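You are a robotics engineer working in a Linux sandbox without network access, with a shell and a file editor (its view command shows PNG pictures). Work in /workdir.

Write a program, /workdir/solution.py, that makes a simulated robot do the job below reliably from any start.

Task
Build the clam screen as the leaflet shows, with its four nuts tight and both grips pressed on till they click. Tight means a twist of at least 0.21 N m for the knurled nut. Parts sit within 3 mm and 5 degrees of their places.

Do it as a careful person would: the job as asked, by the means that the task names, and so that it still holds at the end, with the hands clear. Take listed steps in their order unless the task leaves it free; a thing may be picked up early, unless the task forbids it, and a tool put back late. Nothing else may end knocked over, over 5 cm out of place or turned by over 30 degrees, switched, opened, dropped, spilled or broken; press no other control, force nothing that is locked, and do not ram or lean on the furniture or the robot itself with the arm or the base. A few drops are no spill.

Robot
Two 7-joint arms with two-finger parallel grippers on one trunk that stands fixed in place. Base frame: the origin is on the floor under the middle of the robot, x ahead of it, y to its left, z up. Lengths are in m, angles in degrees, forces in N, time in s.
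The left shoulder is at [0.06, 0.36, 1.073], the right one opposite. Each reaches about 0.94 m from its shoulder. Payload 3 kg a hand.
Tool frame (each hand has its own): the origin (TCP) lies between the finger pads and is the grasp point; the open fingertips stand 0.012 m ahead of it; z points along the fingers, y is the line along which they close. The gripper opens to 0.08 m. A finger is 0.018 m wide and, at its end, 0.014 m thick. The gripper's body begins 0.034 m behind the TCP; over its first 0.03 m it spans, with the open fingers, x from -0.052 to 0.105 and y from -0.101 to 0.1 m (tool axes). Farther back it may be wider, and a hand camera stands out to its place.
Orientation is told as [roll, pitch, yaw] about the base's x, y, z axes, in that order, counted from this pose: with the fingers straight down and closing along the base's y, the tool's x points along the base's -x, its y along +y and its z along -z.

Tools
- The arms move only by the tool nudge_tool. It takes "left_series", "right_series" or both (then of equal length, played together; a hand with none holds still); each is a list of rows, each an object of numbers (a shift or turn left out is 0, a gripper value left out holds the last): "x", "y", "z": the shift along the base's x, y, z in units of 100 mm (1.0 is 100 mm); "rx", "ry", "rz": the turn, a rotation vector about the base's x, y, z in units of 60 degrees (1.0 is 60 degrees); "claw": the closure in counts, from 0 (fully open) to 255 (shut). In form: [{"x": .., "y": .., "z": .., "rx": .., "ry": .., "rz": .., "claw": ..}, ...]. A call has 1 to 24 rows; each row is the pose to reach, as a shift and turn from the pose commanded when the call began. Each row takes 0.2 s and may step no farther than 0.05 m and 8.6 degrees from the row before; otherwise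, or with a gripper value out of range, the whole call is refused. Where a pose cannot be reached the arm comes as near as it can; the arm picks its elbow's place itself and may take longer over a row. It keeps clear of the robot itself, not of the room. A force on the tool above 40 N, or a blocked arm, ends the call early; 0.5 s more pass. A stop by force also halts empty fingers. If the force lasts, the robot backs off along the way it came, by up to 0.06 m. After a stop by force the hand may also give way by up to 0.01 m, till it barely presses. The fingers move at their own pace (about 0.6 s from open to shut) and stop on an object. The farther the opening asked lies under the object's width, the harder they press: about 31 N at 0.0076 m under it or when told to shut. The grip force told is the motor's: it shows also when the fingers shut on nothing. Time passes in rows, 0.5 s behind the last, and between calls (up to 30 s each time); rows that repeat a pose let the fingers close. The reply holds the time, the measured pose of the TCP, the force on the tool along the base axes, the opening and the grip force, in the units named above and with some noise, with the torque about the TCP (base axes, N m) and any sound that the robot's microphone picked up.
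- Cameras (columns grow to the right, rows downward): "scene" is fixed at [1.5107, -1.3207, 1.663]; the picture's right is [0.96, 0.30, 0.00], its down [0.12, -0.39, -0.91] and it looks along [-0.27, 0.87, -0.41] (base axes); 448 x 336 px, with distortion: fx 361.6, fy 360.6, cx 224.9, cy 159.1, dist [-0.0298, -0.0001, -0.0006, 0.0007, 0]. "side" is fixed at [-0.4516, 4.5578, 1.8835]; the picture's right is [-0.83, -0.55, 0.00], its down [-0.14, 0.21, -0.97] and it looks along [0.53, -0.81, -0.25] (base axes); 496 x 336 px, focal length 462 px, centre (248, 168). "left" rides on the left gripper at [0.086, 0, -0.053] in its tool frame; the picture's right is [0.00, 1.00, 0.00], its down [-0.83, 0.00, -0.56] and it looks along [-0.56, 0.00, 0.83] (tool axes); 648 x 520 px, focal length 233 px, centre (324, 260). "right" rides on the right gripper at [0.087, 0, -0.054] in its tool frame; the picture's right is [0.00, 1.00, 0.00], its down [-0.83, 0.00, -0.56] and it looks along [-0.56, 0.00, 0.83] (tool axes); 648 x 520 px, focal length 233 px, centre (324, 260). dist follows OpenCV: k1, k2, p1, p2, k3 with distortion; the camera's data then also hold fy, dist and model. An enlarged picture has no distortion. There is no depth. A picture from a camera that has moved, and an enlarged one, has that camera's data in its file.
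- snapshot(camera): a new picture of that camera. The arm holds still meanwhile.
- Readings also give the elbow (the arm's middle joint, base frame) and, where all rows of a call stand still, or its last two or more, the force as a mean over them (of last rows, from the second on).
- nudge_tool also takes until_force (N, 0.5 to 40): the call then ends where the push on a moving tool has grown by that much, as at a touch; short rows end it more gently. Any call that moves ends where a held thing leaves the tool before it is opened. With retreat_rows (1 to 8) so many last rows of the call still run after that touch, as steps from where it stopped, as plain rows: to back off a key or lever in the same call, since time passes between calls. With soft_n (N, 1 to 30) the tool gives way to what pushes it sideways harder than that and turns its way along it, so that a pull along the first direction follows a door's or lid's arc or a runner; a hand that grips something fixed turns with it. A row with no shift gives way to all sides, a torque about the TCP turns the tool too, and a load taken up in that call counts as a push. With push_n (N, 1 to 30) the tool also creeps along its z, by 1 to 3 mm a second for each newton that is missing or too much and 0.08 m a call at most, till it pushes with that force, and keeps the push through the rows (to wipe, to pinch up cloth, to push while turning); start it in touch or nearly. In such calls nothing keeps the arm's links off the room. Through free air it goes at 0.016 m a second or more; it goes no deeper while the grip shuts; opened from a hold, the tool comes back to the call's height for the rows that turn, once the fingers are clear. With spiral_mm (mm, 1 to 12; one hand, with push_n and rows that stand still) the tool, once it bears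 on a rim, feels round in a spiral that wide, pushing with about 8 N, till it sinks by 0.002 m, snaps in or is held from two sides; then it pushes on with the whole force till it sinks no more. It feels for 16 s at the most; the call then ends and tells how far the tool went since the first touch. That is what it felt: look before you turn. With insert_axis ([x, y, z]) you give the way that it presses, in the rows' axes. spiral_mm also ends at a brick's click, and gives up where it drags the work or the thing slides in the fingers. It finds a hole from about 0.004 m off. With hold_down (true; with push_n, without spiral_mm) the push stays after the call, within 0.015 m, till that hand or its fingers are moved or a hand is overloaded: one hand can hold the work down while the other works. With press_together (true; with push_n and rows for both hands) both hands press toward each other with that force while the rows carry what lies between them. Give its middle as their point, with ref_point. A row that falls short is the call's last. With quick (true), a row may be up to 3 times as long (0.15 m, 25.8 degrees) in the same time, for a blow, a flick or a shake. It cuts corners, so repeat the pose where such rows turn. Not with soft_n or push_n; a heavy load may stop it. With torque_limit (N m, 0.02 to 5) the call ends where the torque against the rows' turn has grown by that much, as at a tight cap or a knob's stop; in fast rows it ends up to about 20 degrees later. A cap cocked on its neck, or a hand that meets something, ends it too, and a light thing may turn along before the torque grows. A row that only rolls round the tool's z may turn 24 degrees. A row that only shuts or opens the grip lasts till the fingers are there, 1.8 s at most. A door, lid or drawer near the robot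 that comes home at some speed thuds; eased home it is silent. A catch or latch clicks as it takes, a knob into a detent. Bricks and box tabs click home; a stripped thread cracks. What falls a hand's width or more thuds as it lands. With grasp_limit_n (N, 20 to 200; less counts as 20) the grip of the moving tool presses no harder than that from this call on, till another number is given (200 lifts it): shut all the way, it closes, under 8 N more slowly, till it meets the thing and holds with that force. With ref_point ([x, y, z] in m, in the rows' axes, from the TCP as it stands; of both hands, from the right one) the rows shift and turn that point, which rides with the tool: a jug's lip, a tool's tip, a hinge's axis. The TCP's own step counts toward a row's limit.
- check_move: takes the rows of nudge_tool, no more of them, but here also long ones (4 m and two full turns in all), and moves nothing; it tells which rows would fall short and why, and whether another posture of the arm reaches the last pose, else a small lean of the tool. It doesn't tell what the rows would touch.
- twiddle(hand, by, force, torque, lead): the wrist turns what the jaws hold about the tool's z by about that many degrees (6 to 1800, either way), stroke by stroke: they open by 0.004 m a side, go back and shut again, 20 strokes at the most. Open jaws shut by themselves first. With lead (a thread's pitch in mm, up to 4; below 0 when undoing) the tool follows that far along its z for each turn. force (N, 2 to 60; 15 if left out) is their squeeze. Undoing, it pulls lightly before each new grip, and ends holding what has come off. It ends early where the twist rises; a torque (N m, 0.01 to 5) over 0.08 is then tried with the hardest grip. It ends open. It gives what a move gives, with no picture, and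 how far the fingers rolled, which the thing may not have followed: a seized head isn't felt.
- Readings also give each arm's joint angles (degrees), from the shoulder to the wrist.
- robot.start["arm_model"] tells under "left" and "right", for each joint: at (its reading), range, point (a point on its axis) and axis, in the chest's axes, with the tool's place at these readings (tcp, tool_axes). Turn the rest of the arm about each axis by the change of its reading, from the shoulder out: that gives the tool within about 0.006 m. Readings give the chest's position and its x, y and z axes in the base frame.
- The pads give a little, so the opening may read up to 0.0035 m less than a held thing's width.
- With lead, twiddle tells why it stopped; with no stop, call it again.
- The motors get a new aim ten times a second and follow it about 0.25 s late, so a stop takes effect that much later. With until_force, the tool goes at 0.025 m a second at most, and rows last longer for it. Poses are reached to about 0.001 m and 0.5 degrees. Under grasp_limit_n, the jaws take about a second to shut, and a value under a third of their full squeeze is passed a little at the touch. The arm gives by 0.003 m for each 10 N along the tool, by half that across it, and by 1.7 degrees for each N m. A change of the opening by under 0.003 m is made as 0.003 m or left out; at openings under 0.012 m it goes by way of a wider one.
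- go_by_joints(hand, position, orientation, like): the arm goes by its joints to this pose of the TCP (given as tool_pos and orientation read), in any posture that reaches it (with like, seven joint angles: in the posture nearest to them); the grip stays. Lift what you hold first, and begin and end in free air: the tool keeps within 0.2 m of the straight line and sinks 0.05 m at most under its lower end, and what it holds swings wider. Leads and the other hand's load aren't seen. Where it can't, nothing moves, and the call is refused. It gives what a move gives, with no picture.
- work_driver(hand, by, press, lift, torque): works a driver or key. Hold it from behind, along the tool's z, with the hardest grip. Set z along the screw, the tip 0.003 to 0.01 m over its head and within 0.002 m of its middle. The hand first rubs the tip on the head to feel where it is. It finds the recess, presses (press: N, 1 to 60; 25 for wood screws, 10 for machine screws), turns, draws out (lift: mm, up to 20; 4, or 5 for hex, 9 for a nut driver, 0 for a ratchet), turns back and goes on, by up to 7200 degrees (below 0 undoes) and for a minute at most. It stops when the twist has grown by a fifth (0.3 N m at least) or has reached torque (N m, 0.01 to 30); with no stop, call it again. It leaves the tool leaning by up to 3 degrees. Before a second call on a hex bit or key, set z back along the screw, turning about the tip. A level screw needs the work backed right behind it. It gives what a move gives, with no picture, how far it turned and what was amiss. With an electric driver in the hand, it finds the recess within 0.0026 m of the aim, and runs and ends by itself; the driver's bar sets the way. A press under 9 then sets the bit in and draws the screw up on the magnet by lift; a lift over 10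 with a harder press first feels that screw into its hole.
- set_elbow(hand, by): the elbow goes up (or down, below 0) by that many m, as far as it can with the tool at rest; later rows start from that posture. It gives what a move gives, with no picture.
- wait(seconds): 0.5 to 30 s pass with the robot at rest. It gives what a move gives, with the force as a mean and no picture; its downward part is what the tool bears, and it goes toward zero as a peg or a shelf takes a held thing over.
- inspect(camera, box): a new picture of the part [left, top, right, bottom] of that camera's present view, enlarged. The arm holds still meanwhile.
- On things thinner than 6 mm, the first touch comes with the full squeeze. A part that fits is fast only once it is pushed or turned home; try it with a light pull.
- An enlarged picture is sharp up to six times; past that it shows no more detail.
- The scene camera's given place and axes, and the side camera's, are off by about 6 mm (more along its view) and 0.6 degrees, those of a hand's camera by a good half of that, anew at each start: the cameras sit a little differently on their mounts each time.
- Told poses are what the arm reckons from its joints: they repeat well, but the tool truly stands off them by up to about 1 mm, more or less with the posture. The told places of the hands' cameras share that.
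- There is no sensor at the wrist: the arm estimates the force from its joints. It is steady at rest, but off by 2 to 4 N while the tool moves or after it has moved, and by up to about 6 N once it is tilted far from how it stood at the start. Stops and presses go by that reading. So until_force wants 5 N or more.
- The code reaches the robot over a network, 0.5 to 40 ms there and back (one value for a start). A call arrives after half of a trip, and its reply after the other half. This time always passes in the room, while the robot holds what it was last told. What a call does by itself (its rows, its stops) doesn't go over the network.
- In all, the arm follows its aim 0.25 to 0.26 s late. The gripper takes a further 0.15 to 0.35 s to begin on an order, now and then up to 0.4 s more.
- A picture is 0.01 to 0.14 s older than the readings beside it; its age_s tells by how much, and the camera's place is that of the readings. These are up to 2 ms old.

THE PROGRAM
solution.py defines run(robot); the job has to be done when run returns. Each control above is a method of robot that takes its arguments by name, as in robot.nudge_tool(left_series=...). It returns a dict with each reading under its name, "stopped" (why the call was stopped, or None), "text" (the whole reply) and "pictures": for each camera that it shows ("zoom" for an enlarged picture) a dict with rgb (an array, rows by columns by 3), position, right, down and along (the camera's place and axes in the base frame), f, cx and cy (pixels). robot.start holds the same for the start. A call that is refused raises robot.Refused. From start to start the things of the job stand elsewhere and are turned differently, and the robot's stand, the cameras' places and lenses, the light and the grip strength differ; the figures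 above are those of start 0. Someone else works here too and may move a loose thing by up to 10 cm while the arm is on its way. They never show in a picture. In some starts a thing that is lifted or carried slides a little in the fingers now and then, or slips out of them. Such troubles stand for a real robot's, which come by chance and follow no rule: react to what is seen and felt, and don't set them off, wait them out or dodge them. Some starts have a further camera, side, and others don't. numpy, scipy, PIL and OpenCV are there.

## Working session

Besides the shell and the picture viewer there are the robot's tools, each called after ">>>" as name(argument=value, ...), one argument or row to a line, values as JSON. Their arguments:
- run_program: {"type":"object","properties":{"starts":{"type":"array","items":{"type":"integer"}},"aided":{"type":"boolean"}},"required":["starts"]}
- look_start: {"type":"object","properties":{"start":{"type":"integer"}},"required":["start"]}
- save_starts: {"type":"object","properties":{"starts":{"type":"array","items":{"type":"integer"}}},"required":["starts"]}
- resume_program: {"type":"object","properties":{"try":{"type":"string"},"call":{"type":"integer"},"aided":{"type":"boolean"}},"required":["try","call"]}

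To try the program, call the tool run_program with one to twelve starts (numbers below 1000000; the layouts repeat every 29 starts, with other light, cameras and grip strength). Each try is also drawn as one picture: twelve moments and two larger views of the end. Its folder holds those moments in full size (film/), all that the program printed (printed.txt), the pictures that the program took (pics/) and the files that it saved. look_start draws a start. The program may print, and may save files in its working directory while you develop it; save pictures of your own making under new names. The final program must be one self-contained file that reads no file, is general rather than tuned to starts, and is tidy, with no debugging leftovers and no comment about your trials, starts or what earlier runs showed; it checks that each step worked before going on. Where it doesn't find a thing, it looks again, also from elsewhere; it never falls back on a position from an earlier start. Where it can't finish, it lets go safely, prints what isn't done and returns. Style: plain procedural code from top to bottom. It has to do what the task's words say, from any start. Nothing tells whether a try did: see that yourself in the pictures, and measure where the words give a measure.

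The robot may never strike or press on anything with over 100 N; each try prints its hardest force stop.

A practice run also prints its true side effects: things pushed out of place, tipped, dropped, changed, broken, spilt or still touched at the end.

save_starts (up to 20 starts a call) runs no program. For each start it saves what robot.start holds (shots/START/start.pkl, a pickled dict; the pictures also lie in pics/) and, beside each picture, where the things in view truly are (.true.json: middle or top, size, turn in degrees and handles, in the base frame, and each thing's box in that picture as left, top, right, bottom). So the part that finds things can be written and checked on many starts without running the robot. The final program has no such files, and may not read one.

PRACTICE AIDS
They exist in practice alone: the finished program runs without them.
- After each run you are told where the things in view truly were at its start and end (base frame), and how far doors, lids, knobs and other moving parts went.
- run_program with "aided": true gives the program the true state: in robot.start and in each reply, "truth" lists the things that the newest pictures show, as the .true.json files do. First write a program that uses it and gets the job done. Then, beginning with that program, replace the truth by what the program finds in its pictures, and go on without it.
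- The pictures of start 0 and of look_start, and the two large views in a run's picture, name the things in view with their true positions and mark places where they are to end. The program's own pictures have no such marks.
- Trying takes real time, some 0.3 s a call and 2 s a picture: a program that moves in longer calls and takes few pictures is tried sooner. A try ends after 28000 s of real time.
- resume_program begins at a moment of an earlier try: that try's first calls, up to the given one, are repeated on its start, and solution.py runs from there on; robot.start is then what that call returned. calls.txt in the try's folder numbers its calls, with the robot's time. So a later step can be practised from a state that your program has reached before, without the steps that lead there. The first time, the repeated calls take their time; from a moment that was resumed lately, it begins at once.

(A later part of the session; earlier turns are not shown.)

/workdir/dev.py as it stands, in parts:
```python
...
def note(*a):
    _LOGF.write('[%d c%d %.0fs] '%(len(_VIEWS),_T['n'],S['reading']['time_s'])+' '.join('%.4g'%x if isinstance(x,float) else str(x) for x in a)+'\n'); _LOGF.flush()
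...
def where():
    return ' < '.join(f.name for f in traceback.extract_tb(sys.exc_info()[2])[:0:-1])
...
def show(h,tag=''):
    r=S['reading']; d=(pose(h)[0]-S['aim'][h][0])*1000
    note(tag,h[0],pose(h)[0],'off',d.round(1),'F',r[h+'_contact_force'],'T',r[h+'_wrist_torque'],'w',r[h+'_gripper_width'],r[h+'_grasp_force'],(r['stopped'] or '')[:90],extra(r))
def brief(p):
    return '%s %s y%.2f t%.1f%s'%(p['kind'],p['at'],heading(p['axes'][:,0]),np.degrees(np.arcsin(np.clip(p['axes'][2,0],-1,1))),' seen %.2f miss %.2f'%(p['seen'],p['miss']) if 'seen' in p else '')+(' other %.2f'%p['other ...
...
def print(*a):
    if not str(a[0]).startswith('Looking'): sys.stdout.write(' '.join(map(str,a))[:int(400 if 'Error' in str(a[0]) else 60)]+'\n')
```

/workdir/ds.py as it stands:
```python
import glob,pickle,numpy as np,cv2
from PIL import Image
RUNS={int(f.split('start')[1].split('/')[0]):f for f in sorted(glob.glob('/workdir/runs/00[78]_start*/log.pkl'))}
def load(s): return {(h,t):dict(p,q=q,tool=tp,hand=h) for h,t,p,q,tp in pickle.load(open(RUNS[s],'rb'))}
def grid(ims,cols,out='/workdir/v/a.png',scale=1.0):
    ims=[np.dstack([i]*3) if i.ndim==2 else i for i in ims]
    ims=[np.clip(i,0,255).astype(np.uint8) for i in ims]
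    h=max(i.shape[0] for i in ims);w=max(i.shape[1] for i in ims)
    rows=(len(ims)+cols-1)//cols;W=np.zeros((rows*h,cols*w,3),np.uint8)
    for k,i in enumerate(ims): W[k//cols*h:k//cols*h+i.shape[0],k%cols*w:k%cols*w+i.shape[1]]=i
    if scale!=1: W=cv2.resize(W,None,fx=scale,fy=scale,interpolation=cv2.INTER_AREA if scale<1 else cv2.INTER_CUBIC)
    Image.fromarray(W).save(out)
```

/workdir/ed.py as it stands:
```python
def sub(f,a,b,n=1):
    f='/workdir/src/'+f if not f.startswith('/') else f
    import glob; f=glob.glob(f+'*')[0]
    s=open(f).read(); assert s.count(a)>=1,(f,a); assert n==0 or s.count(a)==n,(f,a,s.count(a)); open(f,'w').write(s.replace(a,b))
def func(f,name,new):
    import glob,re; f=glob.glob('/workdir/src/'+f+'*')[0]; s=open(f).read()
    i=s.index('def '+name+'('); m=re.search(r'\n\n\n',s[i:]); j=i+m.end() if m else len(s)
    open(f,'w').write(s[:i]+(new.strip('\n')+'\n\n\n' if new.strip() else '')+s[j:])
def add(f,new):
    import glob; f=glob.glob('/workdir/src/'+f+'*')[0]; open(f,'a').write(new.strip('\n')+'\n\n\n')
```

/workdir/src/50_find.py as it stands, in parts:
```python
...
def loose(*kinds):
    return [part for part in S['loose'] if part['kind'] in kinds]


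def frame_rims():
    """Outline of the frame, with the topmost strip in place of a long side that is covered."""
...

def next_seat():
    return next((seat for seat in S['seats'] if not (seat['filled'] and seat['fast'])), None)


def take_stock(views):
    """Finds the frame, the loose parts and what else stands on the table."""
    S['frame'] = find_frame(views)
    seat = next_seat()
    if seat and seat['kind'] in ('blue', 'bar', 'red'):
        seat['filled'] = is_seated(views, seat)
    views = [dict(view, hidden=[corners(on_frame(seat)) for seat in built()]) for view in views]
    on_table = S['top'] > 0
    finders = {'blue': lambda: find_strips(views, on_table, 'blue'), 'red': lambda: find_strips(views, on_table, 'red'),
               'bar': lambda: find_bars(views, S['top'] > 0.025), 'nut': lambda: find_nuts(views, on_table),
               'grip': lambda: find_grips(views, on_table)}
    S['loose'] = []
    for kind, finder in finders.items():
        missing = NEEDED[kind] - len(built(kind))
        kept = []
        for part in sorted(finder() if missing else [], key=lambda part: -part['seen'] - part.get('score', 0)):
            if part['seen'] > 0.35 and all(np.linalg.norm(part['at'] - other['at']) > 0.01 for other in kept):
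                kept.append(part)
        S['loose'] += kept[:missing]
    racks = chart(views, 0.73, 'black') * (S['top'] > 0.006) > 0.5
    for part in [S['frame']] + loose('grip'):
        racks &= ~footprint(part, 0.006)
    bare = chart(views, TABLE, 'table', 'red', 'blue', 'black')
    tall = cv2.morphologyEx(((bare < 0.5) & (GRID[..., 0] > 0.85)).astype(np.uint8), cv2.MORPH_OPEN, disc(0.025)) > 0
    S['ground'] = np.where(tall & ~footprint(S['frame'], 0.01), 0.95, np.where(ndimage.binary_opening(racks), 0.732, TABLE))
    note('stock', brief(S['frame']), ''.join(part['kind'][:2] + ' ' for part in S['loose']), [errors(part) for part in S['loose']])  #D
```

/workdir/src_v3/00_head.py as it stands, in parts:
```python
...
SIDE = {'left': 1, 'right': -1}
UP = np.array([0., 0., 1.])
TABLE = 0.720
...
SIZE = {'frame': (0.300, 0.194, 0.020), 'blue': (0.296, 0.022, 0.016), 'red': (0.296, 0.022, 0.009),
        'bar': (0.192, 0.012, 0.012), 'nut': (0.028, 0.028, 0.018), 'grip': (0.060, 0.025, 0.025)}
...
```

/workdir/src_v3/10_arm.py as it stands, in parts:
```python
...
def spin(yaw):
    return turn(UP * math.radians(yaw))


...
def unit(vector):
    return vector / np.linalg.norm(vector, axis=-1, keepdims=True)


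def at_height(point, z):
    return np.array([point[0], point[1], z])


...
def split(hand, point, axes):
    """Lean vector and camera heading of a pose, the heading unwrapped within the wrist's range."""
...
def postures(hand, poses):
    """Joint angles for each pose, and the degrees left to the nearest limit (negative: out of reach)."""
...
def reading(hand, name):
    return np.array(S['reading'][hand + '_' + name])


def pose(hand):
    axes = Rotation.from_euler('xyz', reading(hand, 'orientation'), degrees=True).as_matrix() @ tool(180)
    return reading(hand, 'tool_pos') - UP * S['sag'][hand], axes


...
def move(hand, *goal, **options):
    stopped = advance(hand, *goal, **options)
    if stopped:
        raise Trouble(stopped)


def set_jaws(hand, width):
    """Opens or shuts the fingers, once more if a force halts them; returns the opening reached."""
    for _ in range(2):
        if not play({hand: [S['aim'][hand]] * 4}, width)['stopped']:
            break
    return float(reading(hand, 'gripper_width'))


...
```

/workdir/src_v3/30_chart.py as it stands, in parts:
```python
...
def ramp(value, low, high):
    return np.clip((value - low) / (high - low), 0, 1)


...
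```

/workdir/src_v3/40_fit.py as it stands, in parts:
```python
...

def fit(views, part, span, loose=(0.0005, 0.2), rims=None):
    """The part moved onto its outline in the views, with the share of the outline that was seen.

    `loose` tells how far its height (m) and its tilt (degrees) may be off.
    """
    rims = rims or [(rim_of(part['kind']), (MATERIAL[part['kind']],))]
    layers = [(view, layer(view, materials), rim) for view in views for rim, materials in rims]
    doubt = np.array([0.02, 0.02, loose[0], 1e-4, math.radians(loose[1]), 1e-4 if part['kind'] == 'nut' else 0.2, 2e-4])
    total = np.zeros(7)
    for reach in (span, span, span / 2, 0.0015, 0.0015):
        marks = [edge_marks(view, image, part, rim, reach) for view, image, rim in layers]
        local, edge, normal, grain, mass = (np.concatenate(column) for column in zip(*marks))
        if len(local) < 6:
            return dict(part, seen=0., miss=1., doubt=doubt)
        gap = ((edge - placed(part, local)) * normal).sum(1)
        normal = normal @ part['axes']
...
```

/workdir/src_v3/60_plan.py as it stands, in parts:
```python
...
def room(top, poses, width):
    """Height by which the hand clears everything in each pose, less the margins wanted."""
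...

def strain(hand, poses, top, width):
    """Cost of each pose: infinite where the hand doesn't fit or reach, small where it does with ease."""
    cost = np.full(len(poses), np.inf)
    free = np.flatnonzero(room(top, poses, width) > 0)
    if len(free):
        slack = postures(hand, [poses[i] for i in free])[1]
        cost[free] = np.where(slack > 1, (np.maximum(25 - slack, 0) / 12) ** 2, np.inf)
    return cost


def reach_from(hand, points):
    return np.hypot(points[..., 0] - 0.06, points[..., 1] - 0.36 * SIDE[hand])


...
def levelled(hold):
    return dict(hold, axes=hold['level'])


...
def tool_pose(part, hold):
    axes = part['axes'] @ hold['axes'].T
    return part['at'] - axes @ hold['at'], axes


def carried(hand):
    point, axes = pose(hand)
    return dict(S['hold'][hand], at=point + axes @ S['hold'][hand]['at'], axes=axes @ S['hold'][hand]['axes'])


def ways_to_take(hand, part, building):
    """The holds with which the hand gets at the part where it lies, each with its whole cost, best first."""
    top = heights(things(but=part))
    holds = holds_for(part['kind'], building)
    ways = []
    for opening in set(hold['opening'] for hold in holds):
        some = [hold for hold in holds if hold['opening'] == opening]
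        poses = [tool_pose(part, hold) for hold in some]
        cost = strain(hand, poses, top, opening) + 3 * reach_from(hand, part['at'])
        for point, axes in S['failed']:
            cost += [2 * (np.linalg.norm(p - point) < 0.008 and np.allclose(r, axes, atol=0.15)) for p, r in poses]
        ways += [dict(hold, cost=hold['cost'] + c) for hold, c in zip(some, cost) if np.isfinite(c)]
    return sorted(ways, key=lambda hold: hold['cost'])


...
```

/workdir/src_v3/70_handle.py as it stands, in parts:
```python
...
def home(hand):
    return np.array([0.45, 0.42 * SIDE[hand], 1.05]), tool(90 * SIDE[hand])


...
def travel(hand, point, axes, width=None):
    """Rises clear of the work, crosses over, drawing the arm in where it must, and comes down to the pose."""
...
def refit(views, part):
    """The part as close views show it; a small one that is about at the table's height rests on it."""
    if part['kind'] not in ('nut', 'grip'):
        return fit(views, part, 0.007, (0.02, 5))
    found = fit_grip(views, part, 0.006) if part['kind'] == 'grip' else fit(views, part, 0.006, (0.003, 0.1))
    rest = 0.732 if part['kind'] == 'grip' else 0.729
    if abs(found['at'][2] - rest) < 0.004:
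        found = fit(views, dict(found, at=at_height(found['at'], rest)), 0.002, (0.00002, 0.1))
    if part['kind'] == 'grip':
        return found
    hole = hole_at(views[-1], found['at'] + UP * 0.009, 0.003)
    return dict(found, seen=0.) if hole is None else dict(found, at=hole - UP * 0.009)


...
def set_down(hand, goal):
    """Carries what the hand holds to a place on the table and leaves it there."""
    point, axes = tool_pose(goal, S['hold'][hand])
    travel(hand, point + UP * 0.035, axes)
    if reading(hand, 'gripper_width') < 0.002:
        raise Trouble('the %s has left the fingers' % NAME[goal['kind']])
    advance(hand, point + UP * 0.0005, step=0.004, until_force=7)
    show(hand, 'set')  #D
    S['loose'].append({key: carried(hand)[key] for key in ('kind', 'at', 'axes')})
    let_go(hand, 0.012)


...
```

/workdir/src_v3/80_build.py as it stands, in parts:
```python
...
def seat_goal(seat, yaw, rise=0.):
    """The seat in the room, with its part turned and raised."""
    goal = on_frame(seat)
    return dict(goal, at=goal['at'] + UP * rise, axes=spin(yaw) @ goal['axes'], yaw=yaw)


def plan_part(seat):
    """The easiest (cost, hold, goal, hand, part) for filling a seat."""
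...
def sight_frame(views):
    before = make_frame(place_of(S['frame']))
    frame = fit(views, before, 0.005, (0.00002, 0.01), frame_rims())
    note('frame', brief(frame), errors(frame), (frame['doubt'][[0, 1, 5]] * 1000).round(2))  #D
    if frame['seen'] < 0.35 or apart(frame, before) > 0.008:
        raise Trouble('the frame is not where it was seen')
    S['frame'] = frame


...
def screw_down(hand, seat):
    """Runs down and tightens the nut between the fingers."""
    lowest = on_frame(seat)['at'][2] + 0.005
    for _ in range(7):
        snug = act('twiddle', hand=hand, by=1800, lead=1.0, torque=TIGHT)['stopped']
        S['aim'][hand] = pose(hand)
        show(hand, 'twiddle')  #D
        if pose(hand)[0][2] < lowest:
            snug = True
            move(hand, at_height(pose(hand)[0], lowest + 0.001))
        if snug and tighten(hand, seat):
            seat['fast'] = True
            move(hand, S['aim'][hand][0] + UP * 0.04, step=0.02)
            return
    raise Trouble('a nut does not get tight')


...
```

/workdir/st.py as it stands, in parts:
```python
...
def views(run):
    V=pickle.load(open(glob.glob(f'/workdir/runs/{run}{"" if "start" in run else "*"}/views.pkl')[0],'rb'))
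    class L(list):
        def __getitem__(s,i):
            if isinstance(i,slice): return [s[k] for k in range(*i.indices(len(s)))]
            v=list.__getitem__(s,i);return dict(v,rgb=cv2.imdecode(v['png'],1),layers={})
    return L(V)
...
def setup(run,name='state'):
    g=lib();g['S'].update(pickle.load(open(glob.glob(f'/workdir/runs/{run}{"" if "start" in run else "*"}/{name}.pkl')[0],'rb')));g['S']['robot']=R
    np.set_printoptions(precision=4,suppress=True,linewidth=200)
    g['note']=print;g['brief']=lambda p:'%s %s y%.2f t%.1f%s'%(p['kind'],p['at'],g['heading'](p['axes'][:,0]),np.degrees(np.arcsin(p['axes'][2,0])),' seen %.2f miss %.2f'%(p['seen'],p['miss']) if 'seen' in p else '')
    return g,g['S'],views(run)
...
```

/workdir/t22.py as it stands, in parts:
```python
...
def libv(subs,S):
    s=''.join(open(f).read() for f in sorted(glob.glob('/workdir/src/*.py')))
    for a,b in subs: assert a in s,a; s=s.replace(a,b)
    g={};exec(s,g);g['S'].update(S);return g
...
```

```bash
cd /workdir && python3 lg.py 022_start6 1800; grep -n "fell short" runs/022_start6/log.txt | head -3 | cut -c1-200; n=$(grep -n "fell short" runs/022_start6/log.txt | head -1 | cut -d: -f1); sed -n "$((n-4)),$((n))p" runs/022_start6/log.txt | cut -c1-300; ls runs/022_start6/*.pkl
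```

```text
6 |sh@17 ! 8 (left hand): the held thing left th! <<stopped in row 8 (left hand): the held thing@19 c47>> |sh@23 |sh@25 |sh@27 |sh@29 |DRAG |Lbl@35  |Lbl@40  |Rba@45  |Rba@50  |Rba@55  |Rba@60  |Rba@65  |Rba@70  |Rba@75  |Lre@80  |Lre@85  |Lnu@90 6.0 tw tw tw T |Rnu@95 6.2 tw tw T tw T |Lnu@101 5.9 tw tw tw T |sh@106 <<a nut is not where it was seen take < shift_@108 c530>> |sh@112 <<stopped in row 5 (right hand): the arm was b@114 c547>> |sh@118 <<a nut is not where it was seen take < shift_@120 c565>> |sh@124 |Rnu@126 6.1 tw tw tw T |Lgr@131 8.0 t0.3 !heard: snap! p-1.1 |sh@137 |Rgr@139 <<an arm fell short play < travel < hover < pu@141 c697>> |Rgr@145 <<an arm fell short play < travel < hover < pu@147 c725>> |Rgr@151 <<an arm fell short play < travel < hover < pu@153 c755>> |Rgr@157 <<an arm fell short play < travel < hover < pu@159 c783>> |Rgr@163 <<an arm fell short play < travel < hover < pu@165 c812>> |Rgr@169 <<an arm fell short play < travel < hover < pu@171 c841>> END 2167s
250:[141 c697 1840s] TROUBLE an arm fell short play < travel < hover < put_in < fill < build
257:[147 c725 1900s] TROUBLE an arm fell short play < travel < hover < put_in < fill < build
264:[153 c755 1962s] TROUBLE an arm fell short play < travel < hover < put_in < fill < build
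[139 c685 1820s] set r [ 0.6759 -0.4223  0.7398] off [-0.1 -0.3 -0.2] F [-0.4, -0.1, -0.2] T [-0.32, 0.02, 0.18] w 0.0236 23  stops so far: 1
[139 c687 1823s] plan 2.039 right grip [ 0.6759 -0.4223  0.7328] y-5.69 t0.4 grip [ 0.6753 -0.1189  0.778 ] y-71.86 t-90.0 [ -3. -25.   0.]
[141 c691 1827s] take right grip [ 0.6759 -0.4223  0.7328] y-5.69 t0.4 -> grip [ 0.6775 -0.4227  0.732 ] y-5.40 t-0.6 seen 1.00 miss 0.55 other 2.00 E-2,1,0 y-21 t88 hold [-0.0076  0.      0.0098] 0.039 2.039
[141 c694 1833s] gripped r [ 0.6668 -0.4219  0.7379] off [ 0.2 -0.3  0.1] F [-0.5, -0.2, -1.6] T [-0.16, -0.12, 0.21] w 0.0236 23.1  stops so far: 1
[141 c697 1840s] TROUBLE an arm fell short play < travel < hover < put_in < fill < build
runs/022_start6/bar.pkl
runs/022_start6/blue.pkl
runs/022_start6/nut.pkl
runs/022_start6/red.pkl
runs/022_start6/state.pkl
runs/022_start6/stock0.pkl
runs/022_start6/stock1.pkl
runs/022_start6/stock2.pkl
runs/022_start6/stock3.pkl
runs/022_start6/stock4.pkl
runs/022_start6/stock5.pkl
runs/022_start6/stock6.pkl
runs/022_start6/stock7.pkl
runs/022_start6/stock8.pkl
runs/022_start6/stock9.pkl
runs/022_start6/views.pkl
```

```bash
cd /workdir && cat > t27.py <<'EOF'
from st import *
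g,S,V=setup('022_start6','stock4')
globals().update({k:v for k,v in g.items() if not k.startswith('__') and k not in('S',)})
seat=next_seat()
cost,hold,goal,hand,part=plan_part(seat)
print(cost,hand,brief(part),brief(goal),goal['yaw'])
S['hold'][hand]=levelled(hold)
S['aim'][hand]=tool_pose(dict(part,at=part['at']+UP*0.02),hold)
S['aim']['left']=home('left')
def play(series,width=None,**o):
    for h,poses in series.items():
        j,sl=postures(h,poses)
        for (p,r),a,b in zip(poses,j,sl): print(p,np.degrees(split(h,p,r)[0]).round()[:2],round(split(h,p,r)[1]),a.round(),round(b))
        S['aim'][h]=poses[-1]
    return {'stopped':None}
g['play']=play
point,axes=tool_pose(seat_goal(seat,goal['yaw'],0.791-0.74),S['hold'][hand])
across, back = unit(at_height(axes[:, 1], 0)) * 0.045, at_height(axes[:, 2], 0) * -0.05
travel(hand,back + min(point + across, point - across, key=lambda p: np.linalg.norm(p - S['frame']['at'])),axes)
print(postures(hand,[(point,axes)]))
EOF
python3 t27.py; sed -n 692,700p runs/022_start6/calls.txt
```

```text
692 1828.9 s nudge_tool
693 1831.0 s nudge_tool
694 1832.8 s nudge_tool
695 1834.5 s nudge_tool
696 1839.0 s nudge_tool
697 1840.5 s nudge_tool
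698 1845.3 s nudge_tool
699 1846.7 s nudge_tool
700 1849.2 s nudge_toolTraceback (most recent call last):
  File "/workdir/t27.py", line 6, in <module>
    print(cost,hand,brief(part),brief(goal),goal['yaw'])
                    ~~~~~^^^^^^
  File "/workdir/st.py", line 30, in <lambda>
    g['note']=print;g['brief']=lambda p:'%s %s y%.2f t%.1f%s'%(p['kind'],p['at'],g['heading'](p['axes'][:,0]),np.degrees(np.arcsin(p['axes'][2,0])),' seen %.2f miss %.2f'%(p['seen'],p['miss']) if 'seen' in p else '')
                                                               ~^^^^^^^^
TypeError: 'NoneType' object is not subscriptable
```

```bash
cd /workdir && sed -i "s/'stock4'/'stock5'/" t27.py && python3 t27.py
```

```text
3.971201616632984 right grip [ 0.6779 -0.4261  0.7322] y-3.48 t-0.2 seen 0.99 miss 0.49 grip [ 0.6757 -0.1191  0.777 ] y94.42 t-89.8 0
[ 0.667  -0.4254  0.7829] [ -2. -25.] -183 [ -9.  37.   3. 127.   0.  -8.  -4.] 25
[ 0.667  -0.4254  0.8079] [ -2. -25.] -183 [ -9.  33.   3. 128.   1.  -6.  -4.] 27
[ 0.667  -0.4254  0.833 ] [ -2. -25.] -183 [ -9.  29.   3. 129.   1.  -3.  -5.] 30
[ 0.667  -0.4254  0.858 ] [ -2. -25.] -183 [ -9.  25.   3. 130.   2.  -0.  -5.] 33
[ 0.6694 -0.4074  0.858 ] [ -5. -24.] -179 [  2.  25.  -7. 130.  -6.   1.   1.] 34
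[ 0.6719 -0.3893  0.858 ] [ -8. -23.] -174 [ 11.  26. -14. 129. -16.   3.   8.] 36
[ 0.6744 -0.3713  0.858 ] [-11. -22.] -169 [ 15.  26. -18. 127. -26.   7.  15.] 40
[ 0.6769 -0.3533  0.858 ] [-14. -21.] -164 [ 17.  27. -18. 124. -36.  12.  20.] 45
[ 0.6794 -0.3353  0.858 ] [-17. -20.] -159 [ 17.  27. -16. 122. -42.  17.  22.] 50
[ 0.6818 -0.3172  0.858 ] [-20. -19.] -154 [ 18.  28. -14. 119. -45.  23.  21.] 55
[ 0.6843 -0.2992  0.858 ] [-24. -18.] -149 [ 20.  29. -13. 117. -46.  29.  19.] 57
[ 0.6868 -0.2812  0.858 ] [-27. -17.] -144 [ 22.  30. -12. 114. -46.  34.  15.] 60
[ 0.6893 -0.2631  0.858 ] [-30. -16.] -139 [ 24.  32. -11. 111. -46.  39.  11.] 63
[ 0.6917 -0.2451  0.858 ] [-33. -15.] -134 [ 27.  33. -11. 107. -45.  45.   7.] 66
[ 0.6942 -0.2271  0.858 ] [-36. -14.] -130 [ 29.  36. -10. 104. -45.  50.   2.] 63
[ 0.6967 -0.2091  0.858 ] [-39. -13.] -125 [ 31.  38. -10.  99. -44.  56.  -3.] 61
[ 0.6992 -0.191   0.858 ] [-43. -12.] -120 [ 33.  41. -10.  94. -43.  61.  -8.] 58
[ 0.7017 -0.173   0.858 ] [-46. -11.] -115 [ 35.  45. -10.  89. -42.  67. -14.] 54
[ 0.7041 -0.155   0.858 ] [-49. -10.] -110 [ 37.  48. -10.  83. -42.  73. -20.] 51
[ 0.7066 -0.1369  0.858 ] [-52.  -9.] -105 [ 38.  53. -10.  76. -41.  78. -26.] 46
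[ 0.7091 -0.1189  0.858 ] [-55.  -8.] -100 [ 40.  58. -10.  68. -41.  85. -33.] 38
[ 0.7116 -0.1009  0.858 ] [-58.  -7.] -95 [ 41.  64. -11.  58. -40.  92. -40.] 28
[ 0.714  -0.0829  0.858 ] [-61.  -6.] -90 [ 42.  74. -14.  42. -39. 100. -50.] 12
[ 0.7165 -0.0648  0.858 ] [-65.  -5.] -85 [ 46.  87. -33.  30. -22. 107. -63.] -67
[ 0.7165 -0.0648  0.831 ] [-65.  -5.] -85 [ 46.  90. -36.  30. -18. 106. -62.] -81
[ 0.7165 -0.0648  0.831 ] [-65.  -5.] -85 [ 46.  90. -36.  30. -18. 106. -62.] -81
(array([[ 43.0861,  63.3331, -10.9354,  64.9101, -42.2119,  93.4678, -45.7832]]), array([34.9101]))
```

```bash
cd /workdir && cat > t28.py <<'EOF'
from st import *
for run,name in (('022_start0','bar'),('022_start2','bar'),('022_start13','bar')):
    g,S,V=setup(run,name)
    print(run,[g['brief'](p) for p in g['loose']('red')])
    for p in g['loose']('red'):
        print([len(g['ways_to_take']('left',dict(p,at=p['at']),True))], end=' ')
        S['loose']=[q for q in S['loose']]
        for dz in (0,0.001,0.002):
            z=p['at'][2];p['at'][2]=z+dz;print(len(g['ways_to_take']('left',p,True)),end=' ');p['at'][2]=z
        print()
EOF
python3 t28.py; python3 lg.py 022_start11 1500; grep "^\[1[0-9][0-9] .* \(shift\|set\|take\) " runs/022_start11/log.txt | cut -c1-190 | head -12
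```

```text
022_start0 ['red [0.7807 0.4376 0.7238] y28.72 t-0.0 seen 1.00 miss 0.07', 'red [0.7869 0.2143 0.7354] y-0.70 t0.0 seen 0.99 miss 0.33']
[0] 0 128 130 
[62] 84 86 92 
022_start2 ['red [0.7324 0.3751 0.7334] y8.66 t0.1 seen 0.95 miss 0.94', 'red [0.7485 0.267  0.735 ] y8.61 t0.1 seen 0.92 miss 0.97']
[87] 174 174 174 
[84] 168 168 168 
022_start13 ['red [0.7744 0.4229 0.7281] y167.96 t-2.2 seen 0.89 miss 1.05', 'red [0.7841 0.2815 0.7351] y175.19 t0.2 seen 0.88 miss 1.14']
[0] 0 0 0 
[72] 144 144 144 
11 |sh@17 |sh@19 |sh@21 |sh@23 |DRAG |Lbl@29  |Lbl@34  |Rba@39  |Rba@44  |Rba@49  |Rba@54  |Rba@59  |Rba@64  |Rba@69  |Lre@74  |Lre@79  |Lnu@84 6.9 tw tw tw T |Rnu@89 6.1 tw tw tw T |Lnu@94 6.2 tw tw tw T |sh@99 |Rnu@101 5.3 tw tw tw T |Lgr@106 8.3 t-0.3 !heard: snap! p-1.3 |sh@112 |sh@114 |sh@116 |sh@118 |sh@120 |sh@122 <<the work does not advance build@124 c631>> |Rgr@128 7.8 t-0.1 !heard: snap! p-1.4 END 1803s
[101 c472 1289s] take right nut [ 0.9158 -0.3734  0.7303] y0.00 t-0.0 seen 0.94 miss 0.90 -> nut [ 0.9151 -0.3718  0.729 ] y-0.00 t-0.0 seen 0.70 miss 1.97 E-0,-0,-0 t0 hold [-0.0049  0.    
[101 c480 1310s] set r [ 0.7801 -0.3631  0.7374] off [ 0.1 -1.1 -0.6] F [2.1, 0.5, -3.9] T [0.09, 0.07, 0.16] w 0.0273 25.4  
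[103 c486 1318s] take right nut [ 0.7801 -0.3631  0.7289] y44.76 t0.1 -> nut [ 0.78   -0.3631  0.729 ] y44.76 t0.1 seen 0.85 miss 1.29 X hold [0.     0.     0.0055] 0.042 2.16
[108 c536 1552s] take left grip [0.6018 0.3338 0.7326] y-2.90 t0.1 -> grip [0.602  0.3363 0.732 ] y-3.51 t-0.8 seen 1.00 miss 0.54 other 1.91 E-0,-0,0 y81 t88 hold [-0.0089  0.      0.0083] 
[112 c562 1602s] shift right 2.238 grip [ 0.676  -0.336   0.7325] y2.23 t0.0
[114 c568 1615s] take right grip [ 0.6764 -0.3112  0.7322] y1.91 t-0.1 seen 1.00 miss 0.57 other 1.46 -> grip [ 0.6759 -0.3106  0.732 ] y1.17 t-0.1 seen 0.96 miss 0.41 other 2.02 E0,-0,0 y1 
[114 c574 1627s] set r [ 0.6762 -0.3357  0.7394] off [0.2 0.3 0.1] F [0.5, 1.5, -2.5] T [-0.17, 0.06, -0.06] w 0.0222 25.4  
[114 c576 1630s] shift right 2.184 grip [ 0.676  -0.336   0.7325] y2.23 t0.0
[116 c580 1634s] take right grip [ 0.6762 -0.3357  0.7331] y2.23 t0.0 -> grip [ 0.6763 -0.3331  0.732 ] y1.36 t-0.1 seen 0.98 miss 0.24 other 1.86 E-0,0,0 y82 t88 hold [-0.0022  0.      0.00
[116 c586 1646s] set r [ 0.6764 -0.3356  0.7395] off [0.4 0.4 0.2] F [-0.1, 2.2, -1.4] T [-0.1, -0.03, -0.11] w 0.0222 25.4  
[116 c588 1649s] shift right 2.185 grip [ 0.676  -0.336   0.7325] y2.23 t0.0
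[118 c593 1657s] take right grip [ 0.6764 -0.3356  0.7332] y2.33 t0.1 -> grip [ 0.6768 -0.336   0.732 ] y2.69 t-0.7 seen 0.99 miss 0.41 other 1.83 E0,0,0 y80 t88 hold [0.0022 0.     0.006 ] 
```

```bash
cd /workdir && python3 lg.py 022_start2 700;python3 lg.py 022_start9 900; python3 lg.py 022_start13 900; grep "get at" -B3 -A3 runs/022_start2/log.txt | cut -c1-220;  grep "not where" -B7 runs/022_start9/log.txt | cut -c1-200; grep "get at" -A4 runs/022_start13/log.txt | cut -c1-220
```

```text
2 |sh@17 |sh@19 |sh@21 |sh@23 |sh@25 <<the fingers do not hold the grip check_hold @27 c96>> |sh@31 |DRAG |Lbl@37  <<the hands cannot get at a notched strip fill@42 c153>> <<the hands cannot get at a notched strip fill@46 c164>> |Lbl@50  |Rba@55  |Rba@60  |Rba@65  |Rba@70  |Rba@75  |Rba@80  |Rba@85  |Lre@90  |Lre@95  |Lnu@100 6.1 tw tw tw T |Rnu@105 5.6 tw tw tw T |Rnu@110 6.3 tw tw T |Lnu@115 5.3 tw tw tw T |Rgr@120 8.3 t-0.0 !heard: snap! p-1.4 |Lgr@126 <<stopped in row 7 (left hand): the force on t@128 c610>> |Lgr@132 8.0 t-0.0 !heard: snap! p-1.4 END 1792s
9 |sh@17 |sh@19 |sh@21 |sh@23 |sh@25 |DRAG |Lbl@31  |Lbl@36  |Rba@41  |Rba@46  |Rba@51  |Rba@56  |Rba@61 |Rba@63  |Rba@68 |Rba@70  |Rba@75  |Lre@80  |Lre@85 <<the frame is not where it was seen sight_fra@89 c333>> |Lre@93  |Lnu@98 5.8 tw tw tw T |Rnu@103 6.0 tw tw tw T |Lnu@108 5.9 tw tw tw T |Rnu@113 6.4 tw tw tw T |Rgr@118 8.0 t-0.3 !heard: snap! p-1.4 |Lgr@124 <<stopped in row 7 (left hand): the force on t@126 c609>> |Lgr@130 8.1 t-1.5 !heard: snap! p-2.8 END 1779s
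13 |sh@18 |sh@20 |sh@22 |sh@24 |sh@26 |sh@28 |DRAG |Lbl@34  |Lbl@39  |Rba@44  |Rba@49  |Rba@54  |Rba@59  |Rba@64  |Rba@69  |Rba@74  |Lre@79  <<the hands cannot get at a clamp strip fill <@84 c324>> <<the hands cannot get at a clamp strip fill <@88 c336>> |Lre@92 6.2  |Lnu@99 <<the fingers do not hold the nut check_hold <@101 c384>> |Lnu@105 6.5 tw tw tw T |Rnu@110 6.1 tw tw tw T |Lnu@115 5.7 tw tw tw T |Rnu@120 6.1 tw tw tw T |Rgr@125 8.1 t-0.2 !heard: snap! p-1.3 |Lgr@131 <<stopped in row 7 (left hand): the force on t@133 c635>> |Lgr@137 8.3 t-0.4 !heard: snap! p-1.8 END 1861s
[41 c149 309s] felt 32.8 [-2.9  0.7  0. ] False
[41 c150 312s] down -0.6 [-1.1  0.9  1.9] False
[42 c153 315s] seated blue 1 1.00 1.0
[42 c153 315s] TROUBLE the hands cannot get at a notched strip fill < build
[46 c164 335s] seated blue 4 0.00 0.0
[46 c164 335s] stock frame [ 0.6563 -0.0002  0.7295] y91.44 t-0.2 seen 0.81 miss 1.41 bl re re ba ba ba ba ba ba ba nu nu gr gr  ['E-1,-2,1 y-0 t0', 'E-2,-1,1 y0 t0', 'E-2,-2,2 y0 t0', 'E1,-1,-1 y-0 t90', 'E1,0,-1 y-1 t9
[46 c164 335s] CHECKPOINT stock2
[46 c164 335s] TROUBLE the hands cannot get at a notched strip fill < build
[50 c173 362s] seated blue 4 0.00 0.0
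[50 c173 362s] stock frame [ 0.6569 -0.0001  0.73  ] y91.72 t-0.0 seen 0.89 miss 1.26 bl re re ba ba ba ba ba ba ba nu nu nu nu gr gr  ['E-0,-2,0 y-0 t0', 'E-1,-2,3 y0 t0', 'E-1,-1,1 y0 t0', 'E2,0,-1 y-0 t90', 'E2,0,0 y0
[50 c173 362s] CHECKPOINT stock3
[87 c325 581s] take left red [0.6727 0.3979 0.7247] y146.76 t-1.0 seen 0.97 miss 0.57 -> red [0.6724 0.3991 0.727 ] y146.92 t-0.9 seen 0.99 miss 0.23 E1,-0,-0 y0 t2 hold [-0.0165  0.      0.009 ] 0.03
[87 c328 587s] gripped l [0.6581 0.4078 0.7357] off [-0.3 -0.4 -0. ] F [-0.3, 0.0, 1.2] T [0.12, -0.06, 0.24] w 0.0215 31.6  head pan, tilt: [1.1, 45.4]
[88 c331 593s] held red [ 0.6006 -0.0278  0.7934] y86.79 t1.0 seen 1.00 miss 0.11 shift [ 0.   -0.21  1.72] [ 0.    1.06 -0.2 ]
[88 c331 593s] carried red E-1,-1,2 y0 t2 w 0.0215 32.2
[89 c333 594s] held red [ 0.5556 -0.0252  0.7947] y86.82 t0.4 seen 1.00 miss 0.03 shift [-0.01 -0.05 -0.77] [-0.   -0.58  0.08]
[89 c333 594s] carried red E-1,-1,1 y0 t1 w 0.0215 32.2
[89 c333 594s] frame frame [ 0.6401 -0.0214  0.73  ] y86.91 t-0.0 seen 0.77 miss 1.10 E-1,-9,0 y-1 t0 [1.23 0.17 2.4 ]
[89 c333 594s] TROUBLE the frame is not where it was seen sight_frame < hover < put_in < fill < build
[84 c324 599s] TROUBLE the hands cannot get at a clamp strip fill < build
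[88 c336 620s] seated red 4 0.00 0.0
[88 c336 620s] stock frame [0.6646 0.0102 0.73  ] y94.11 t-0.0 seen 0.91 miss 1.13 re nu nu nu nu gr gr  ['E-1,-1,2 y0 t2', 'X', 'E1,-1,-1 t0', 'X', 'E1,1,-0 t0', 'E1,-1,-0 y84 t88', 'E-1,0,-0 y80 t88']
[88 c336 620s] CHECKPOINT stock1
[88 c336 620s] TROUBLE the hands cannot get at a clamp strip fill < build
[92 c345 644s] seated red 4 0.00 0.0
[92 c345 644s] stock frame [0.6645 0.0105 0.7297] y94.14 t-0.1 seen 0.84 miss 1.25 re nu nu nu nu gr gr  ['E0,-1,2 y0 t2', 'X', 'X', 'E1,-1,-1 t0', 'E1,0,-3 t0', 'E0,0,0 y79 t88', 'E1,-1,0 y83 t88']
[92 c345 644s] CHECKPOINT stock2
[92 c345 644s] plan 4.367 left red [0.7737 0.423  0.7294] y167.84 t-2.4 seen 0.94 miss 0.75 red [0.5797 0.0044 0.7602] y94.14 t-0.1 [ -7. -32.   0.]
```

```bash
cd /workdir && cat > t29.py <<'EOF'
from st import *
import sys
def mapimg(g,S,top,c,r=0.2):
    i,j=g['cell_of'](np.array(c));n=int(r/0.002)
    im=np.clip((top-0.72)/0.04*255,0,255).astype(np.uint8)[max(0,i-n):i+n,max(0,j-n):j+n]
    return cv2.cvtColor(cv2.resize(im[::-1,::-1],None,fx=2,fy=2,interpolation=0),cv2.COLOR_GRAY2RGB)
ims=[]
for run,name,kind in (('022_start2','stock2','blue'),('022_start13','stock1','red')):
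    g,S,V=setup(run,name)
    p=g['loose'](kind)[0]
    print(run,g['brief'](p),[len(g['ways_to_take'](h,p,True)) for h in g['SIDE']])
    top=g['heights'](g['things'](but=p))
    hs=[h for h in g['holds_for'](kind,True) if h['opening']<0.03]
    poses=[g['tool_pose'](p,h) for h in hs]
    rm=g['room'](top,poses,hs[0]['opening']);sl=g['postures']('left',poses)[1]
    print((rm.reshape(2,6,8)*1000).round().astype(int)[:,:,2:6].reshape(12,4).T);print(sl.reshape(2,6,8).round().astype(int)[:,:,2:6].reshape(12,4).T)
    ims.append(cv2.resize(mapimg(g,S,g['heights'](g['things']()),p['at']),(400,400)))
g,S,V=setup('022_start9')
ims+= [cv2.resize(V[i]['rgb'],(500,400)) for i in (87,88)]
cv2.imwrite('v/a.png',np.concatenate(ims,1)[...,::-1])
EOF
python3 t29.py
```

```text
022_start2 blue [0.7438 0.4468 0.7271] y2.34 t0.0 seen 0.98 miss 0.28 [0, 0]
[[0 0 0 0 0 0 0 0 0 0 0 0]
 [0 0 0 0 0 0 0 0 0 0 0 0]
 [0 0 0 0 0 0 0 0 0 0 0 0]
 [0 0 0 0 0 0 0 0 0 0 0 0]]
[[-25  18  25  25  25  25  47  49  51  50  46  40]
 [ 25  25  25  25  25  24  56  54  52  48  43  37]
 [ 24  24  24  24  24  24  54  51  49  44  38  25]
 [ 24  24  24  24  24  25  49  47  44  37  22 -77]]
022_start13 red [0.7746 0.4229 0.7288] y167.90 t-2.3 seen 0.92 miss 0.75 [0, 0]
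[[-11 -10 -10  -8  -7  -6  -4  -4  -5  -6  -8  -9]
 [-11 -10 -10  -8  -7  -6  -4  -5  -6  -7  -8 -10]
 [-10 -10  -9  -8  -6  -5  -4  -5  -6  -7  -8 -10]
 [ -9 -10  -9  -8  -7  -5  -4  -5  -6  -7  -8 -10]]
[[  48   50   51   47   43   37  -92  -16   16   17   18   18]
 [  53   51   49   45   40   33   14   16   17   18   18   18]
 [  51   48   46   41   34   12   16   17   17   18   19   19]
 [  46   44   41   32    6 -127   17   18   19   20   20   21]]
```

View /workdir/v/a.png

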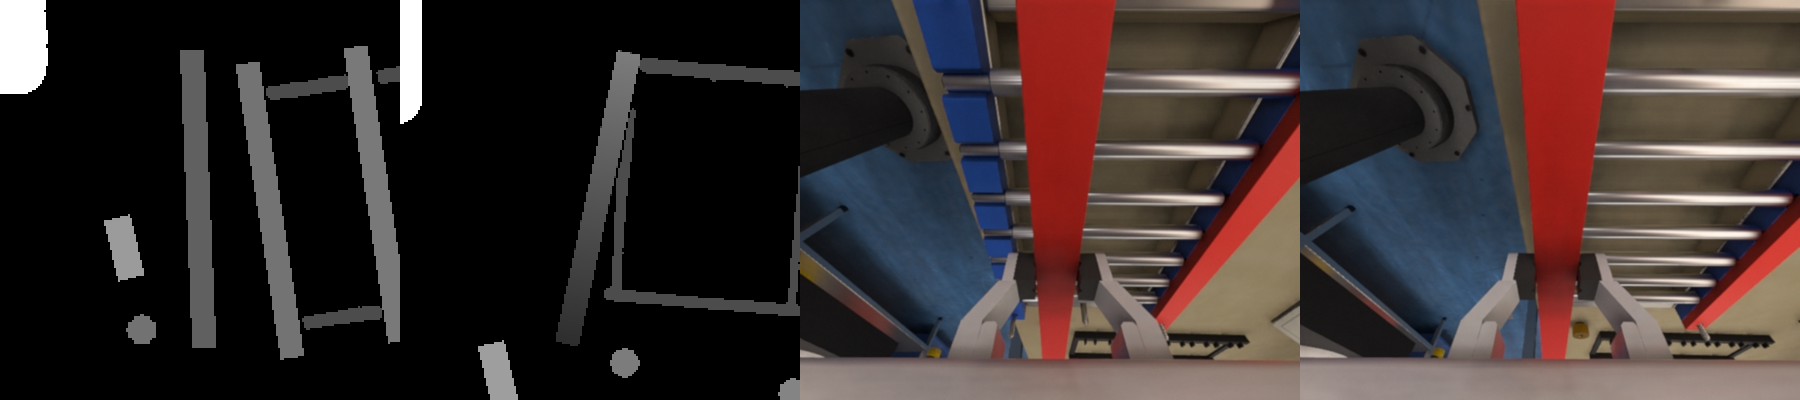

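```bash
cd /workdir && cat > p1.py <<'EOF'
from ed import *
# settle + unwind
sub('10','''def set_jaws(hand, width):''','''def settle(hand):
    """In free air, makes up for what pushes and stops have left between the hand and its aim."""
    goal, measured = S['aim'][hand], pose(hand)
    if np.linalg.norm(measured[0] - goal[0]) > 0.0018 or angle_between(measured[1], goal[1]) > 0.8:
        note('settle', hand, ((measured[0] - goal[0]) * 1000).round(1), angle_between(measured[1], goal[1]))  #D
        S['aim'][hand] = measured
        move(hand, *goal)


def unwind(hand):
    """Turns the open hand about its fingers till the last joint is well inside its range."""
    point, axes = S['aim'][hand]
    joint = reading(hand, 'joint angles')[6]
    excess = (joint - np.clip(joint, -135, 45)) * SIDE[hand]
    if abs(excess) > 1:
        play({hand: [(point, axes @ spin(yaw)) for yaw in np.linspace(0, excess, 6)[1:]]})


def set_jaws(hand, width):''')
sub('00','''def at_height(''','''def angle_between(axes, other):
    return np.degrees(np.arccos(np.clip(((axes * other).sum((-2, -1)) - 1) / 2, -1, 1)))


def at_height(''') if 0 else None
import glob
f=[x for x in glob.glob('src/*.py') if 'def at_height(' in open(x).read()][0]
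sub('/workdir/'+f,'''def at_height(''','''def angle_between(axes, other):
    return np.degrees(np.arccos(np.clip(((axes * other).sum((-2, -1)) - 1) / 2, -1, 1)))


def at_height(''')
sub('80','''        show(hand, 'twiddle')  #D
''','''        show(hand, 'twiddle')  #D
        unwind(hand)
''')
# fit prior
sub('40','''def fit(views, part, span, loose=(0.0005, 0.2), rims=None):''','''def fit(views, part, span, loose=(0.0005, 0.2), rims=None, drift=0.02):''')
sub('40','''`loose` tells how far its height (m) and its tilt (degrees) may be off.''','''`loose` tells how far its height (m) and its tilt (degrees) may be off, `drift` how far its place.''')
sub('40','''[0.02, 0.02, loose[0], 1e-4, math.radians(loose[1]), 1e-4 if part['kind'] == 'nut' else 0.2, 2e-4]''','''[drift, drift, loose[0], 1e-4, math.radians(loose[1]), 1e-4 if part['kind'] == 'nut' else 10 * drift, 2e-4]''')
sub('80','''(0.00002, 0.01), frame_rims())''','''(0.00002, 0.01), frame_rims(), 0.0015)''')
# resting height
sub('50','''                kept.append(part)
''','''                kept.append(resting(part))
''')
sub('50','''def next_seat():''','''def resting(part):
    """The part, raised where it would reach into the table."""
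    return dict(part, at=at_height(part['at'], max(part['at'][2], TABLE + SIZE[part['kind']][2] / 2 - 0.0005)))


def next_seat():''')
sub('70','''        return fit(views, part, 0.007, (0.02, 5))''','''        return resting(fit(views, part, 0.007, (0.02, 5)))''')
sub('70','''    if part['kind'] == 'grip':
        return found
    hole''','''    if part['kind'] == 'grip' or views[-1]['tool'][1][2, 2] > -0.95:
        return found
    hole''')
sub('70','''    S['loose'].append({key: carried(hand)[key] for key in ('kind', 'at', 'axes')})''','''    S['loose'].append(resting({key: carried(hand)[key] for key in ('kind', 'at', 'axes')}))''')
# failed poses in strain, slack preference
func('50','strain','''
def strain(hand, poses, top, width):
    """Cost of each pose: infinite where the hand doesn't fit or reach, small where it does with ease and hasn't failed."""
    cost = np.full(len(poses), np.inf)
    free = np.flatnonzero(room(top, poses, width) > 0)
    if len(free):
        slack = postures(hand, [poses[i] for i in free])[1]
        cost[free] = np.where(slack > 1, (np.maximum(25 - slack, 0) / 12) ** 2 + ramp(slack, 60, 0) / 4, np.inf)
    points, axes = np.array([p for p, _ in poses]), np.array([r for _, r in poses])
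    for _, point, failed in [entry for entry in S['failed'] if entry[0] == hand]:
        cost += 2 * ramp(np.linalg.norm(points - point, axis=1), 0.016, 0.006) * ramp(angle_between(axes, failed), 40, 0)
    return cost
''') if 'def strain' in open(glob.glob('src/50*')[0]).read() else func('60','strain','''
def strain(hand, poses, top, width):
    """Cost of each pose: infinite where the hand doesn't fit or reach, small where it does with ease and hasn't failed."""
    cost = np.full(len(poses), np.inf)
    free = np.flatnonzero(room(top, poses, width) > 0)
    if len(free):
        slack = postures(hand, [poses[i] for i in free])[1]
        cost[free] = np.where(slack > 1, (np.maximum(25 - slack, 0) / 12) ** 2 + ramp(slack, 60, 0) / 4, np.inf)
    points, axes = np.array([p for p, _ in poses]), np.array([r for _, r in poses])
    for _, point, failed in [entry for entry in S['failed'] if entry[0] == hand]:
        cost += 2 * ramp(np.linalg.norm(points - point, axis=1), 0.016, 0.006) * ramp(angle_between(axes, failed), 40, 0)
    return cost
''')
sub('60','''        for point, axes in S['failed']:
            cost += [2 * (np.linalg.norm(p - point) < 0.008 and np.allclose(r, axes, atol=0.15)) for p, r in poses]
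''','')
EOF
cp -r src src_v4pre; python3 p1.py; grep -n "S\['failed'\]" src/*.py; grep -n "^def " src/60_plan.py | head -30
```

```text
src/60_plan.py:67:    for _, point, failed in [entry for entry in S['failed'] if entry[0] == hand]:
src/70_handle.py:135:        S['failed'].append(tool_pose(part, hold))
src/70_handle.py:142:    S['failed'].append((point, axes))
src/80_build.py:105:    S['failed'].pop()
3:def lattice(*spans, step):
7:def stamp(top, points):
11:def solid(part):
22:def heights(parts):
29:def things(but=None):
33:def finger_points(width):
49:def room(top, poses, width):
59:def strain(hand, poses, top, width):
72:def reach_from(hand, points):
78:def frame_points(places, local):
85:def stretch(places):
94:def plan_slide():
119:def hand_cloud(point, axes):
124:def plan_drag(first, last):
152:def make_hold(kind, along, side, pitch, roll, tip, opening, cost):
165:def levelled(hold):
169:def holds_for(kind, building):
193:def tool_pose(part, hold):
198:def carried(hand):
203:def ways_to_take(hand, part, building):
216:def best_way(hand, holds, goals, top):
226:def free_spots(part, user, keep_out):
```

```bash
cd /workdir && cat ds.py | head -40; ls runs | tr '\n' ' ' | cut -c1-1500; python3 - <<'EOF'
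import json,glob
for s in (7,28):
    f=glob.glob(f'/workdir/shots/{s}/pics/*scene*.true.json')[0]
    d=json.load(open(f))
    for t in (d if isinstance(d,list) else d.get('things',d)):
        if 'bar' not in t['name']: print(s,{k:v for k,v in t.items() if k not in('box',)})
EOF
```

```text
import glob,pickle,numpy as np,cv2
from PIL import Image
RUNS={int(f.split('start')[1].split('/')[0]):f for f in sorted(glob.glob('/workdir/runs/00[78]_start*/log.pkl'))}
def load(s): return {(h,t):dict(p,q=q,tool=tp,hand=h) for h,t,p,q,tp in pickle.load(open(RUNS[s],'rb'))}
def grid(ims,cols,out='/workdir/v/a.png',scale=1.0):
    ims=[np.dstack([i]*3) if i.ndim==2 else i for i in ims]
    ims=[np.clip(i,0,255).astype(np.uint8) for i in ims]
    h=max(i.shape[0] for i in ims);w=max(i.shape[1] for i in ims)
    rows=(len(ims)+cols-1)//cols;W=np.zeros((rows*h,cols*w,3),np.uint8)
    for k,i in enumerate(ims): W[k//cols*h:k//cols*h+i.shape[0],k%cols*w:k%cols*w+i.shape[1]]=i
    if scale!=1: W=cv2.resize(W,None,fx=scale,fy=scale,interpolation=cv2.INTER_AREA if scale<1 else cv2.INTER_CUBIC)
    Image.fromarray(W).save(out)
003_start0 004_start2 005_start2 006_start2 007_start0 007_start1 007_start2 007_start3 007_start4 007_start5 007_start6 007_start7 007_start8 007_start9 008_start15 008_start16 008_start17 008_start21 008_start22 008_start25 008_start27 008_start28 009_start2 010_start2 011_start2 012_start2 013_start2 014_start2 015_start2 016_start2 017_start0 017_start1 017_start10 017_start11 017_start12 017_start2 017_start3 017_start4 017_start5 017_start6 017_start8 017_start9 018_start5 019_start2 020_start2 021_start2 022_start0 022_start1 022_start10 022_start11 022_start12 022_start13 022_start2 022_start3 022_start4 022_start6 022_start8 022_start9 023_start10 
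7 {'name': 'screen frame', 'centre': [0.794, -0.082, 0.749], 'size': [0.3, 0.194, 0.059], 'yaw': -89.0, 'tilt': 0, 'foot_top_z': [0.72, 0.779]}
7 {'name': 'notched strip', 'centre': [0.784, 0.09, 0.731], 'size': [0.296, 0.022, 0.016], 'yaw': -178.0, 'tilt': 90, 'foot_top_z': [0.72, 0.742]}
7 {'name': 'clamp strip', 'centre': [0.766, 0.182, 0.736], 'size': [0.296, 0.022, 0.009], 'yaw': 1.0, 'tilt': 0, 'foot_top_z': [0.732, 0.741]}
7 {'name': 'notched strip', 'centre': [0.765, 0.236, 0.74], 'size': [0.296, 0.022, 0.016], 'yaw': 1.0, 'tilt': 0, 'foot_top_z': [0.732, 0.748]}
7 {'name': 'clamp strip', 'centre': [0.726, 0.368, 0.727], 'size': [0.296, 0.022, 0.009], 'yaw': -37.0, 'tilt': 1, 'foot_top_z': [0.72, 0.734]}
7 {'name': 'hand grip', 'centre': [0.585, 0.038, 0.732], 'size': [0.025, 0.025, 0.06], 'yaw': -10.0, 'tilt': 88, 'foot_top_z': [0.718, 0.745]}
7 {'name': 'hand grip', 'centre': [0.573, -0.148, 0.732], 'size': [0.025, 0.025, 0.06], 'yaw': -17.0, 'tilt': 88, 'foot_top_z': [0.718, 0.745]}
7 {'name': 'knurled nut', 'centre': [0.577, -0.051, 0.729], 'size': [0.028, 0.028, 0.018], 'yaw': -70.0, 'tilt': 0, 'foot_top_z': [0.72, 0.738]}
7 {'name': 'knurled nut', 'centre': [0.597, -0.265, 0.729], 'size': [0.028, 0.028, 0.018], 'yaw': -54.0, 'tilt': 0, 'foot_top_z': [0.72, 0.738]}
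28 {'name': 'screen frame', 'centre': [0.765, -0.074, 0.749], 'size': [0.3, 0.194, 0.059], 'yaw': -86.0, 'tilt': 0, 'foot_top_z': [0.72, 0.779]}
28 {'name': 'notched strip', 'centre': [0.864, 0.129, 0.731], 'size': [0.296, 0.022, 0.016], 'yaw': -177.0, 'tilt': 90, 'foot_top_z': [0.72, 0.742]}
28 {'name': 'clamp strip', 'centre': [0.795, 0.219, 0.736], 'size': [0.296, 0.022, 0.009], 'yaw': 2.0, 'tilt': 0, 'foot_top_z': [0.732, 0.741]}
28 {'name': 'notched strip', 'centre': [0.793, 0.273, 0.74], 'size': [0.296, 0.022, 0.016], 'yaw': 2.0, 'tilt': 0, 'foot_top_z': [0.732, 0.748]}
28 {'name': 'clamp strip', 'centre': [0.778, 0.39, 0.731], 'size': [0.296, 0.022, 0.009], 'yaw': -148.0, 'tilt': 3, 'foot_top_z': [0.72, 0.743]}
28 {'name': 'hand grip', 'centre': [0.583, -0.063, 0.732], 'size': [0.025, 0.025, 0.06], 'yaw': -52.0, 'tilt': 88, 'foot_top_z': [0.718, 0.745]}
28 {'name': 'hand grip', 'centre': [0.585, -0.203, 0.732], 'size': [0.025, 0.025, 0.06], 'yaw': 89.0, 'tilt': 88, 'foot_top_z': [0.718, 0.745]}
28 {'name': 'knurled nut', 'centre': [0.537, -0.313, 0.729], 'size': [0.028, 0.028, 0.018], 'yaw': 62.0, 'tilt': 0, 'foot_top_z': [0.72, 0.738]}
28 {'name': 'knurled nut', 'centre': [0.608, 0.014, 0.729], 'size': [0.028, 0.028, 0.018], 'yaw': 146.0, 'tilt': 0, 'foot_top_z': [0.72, 0.738]}
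```

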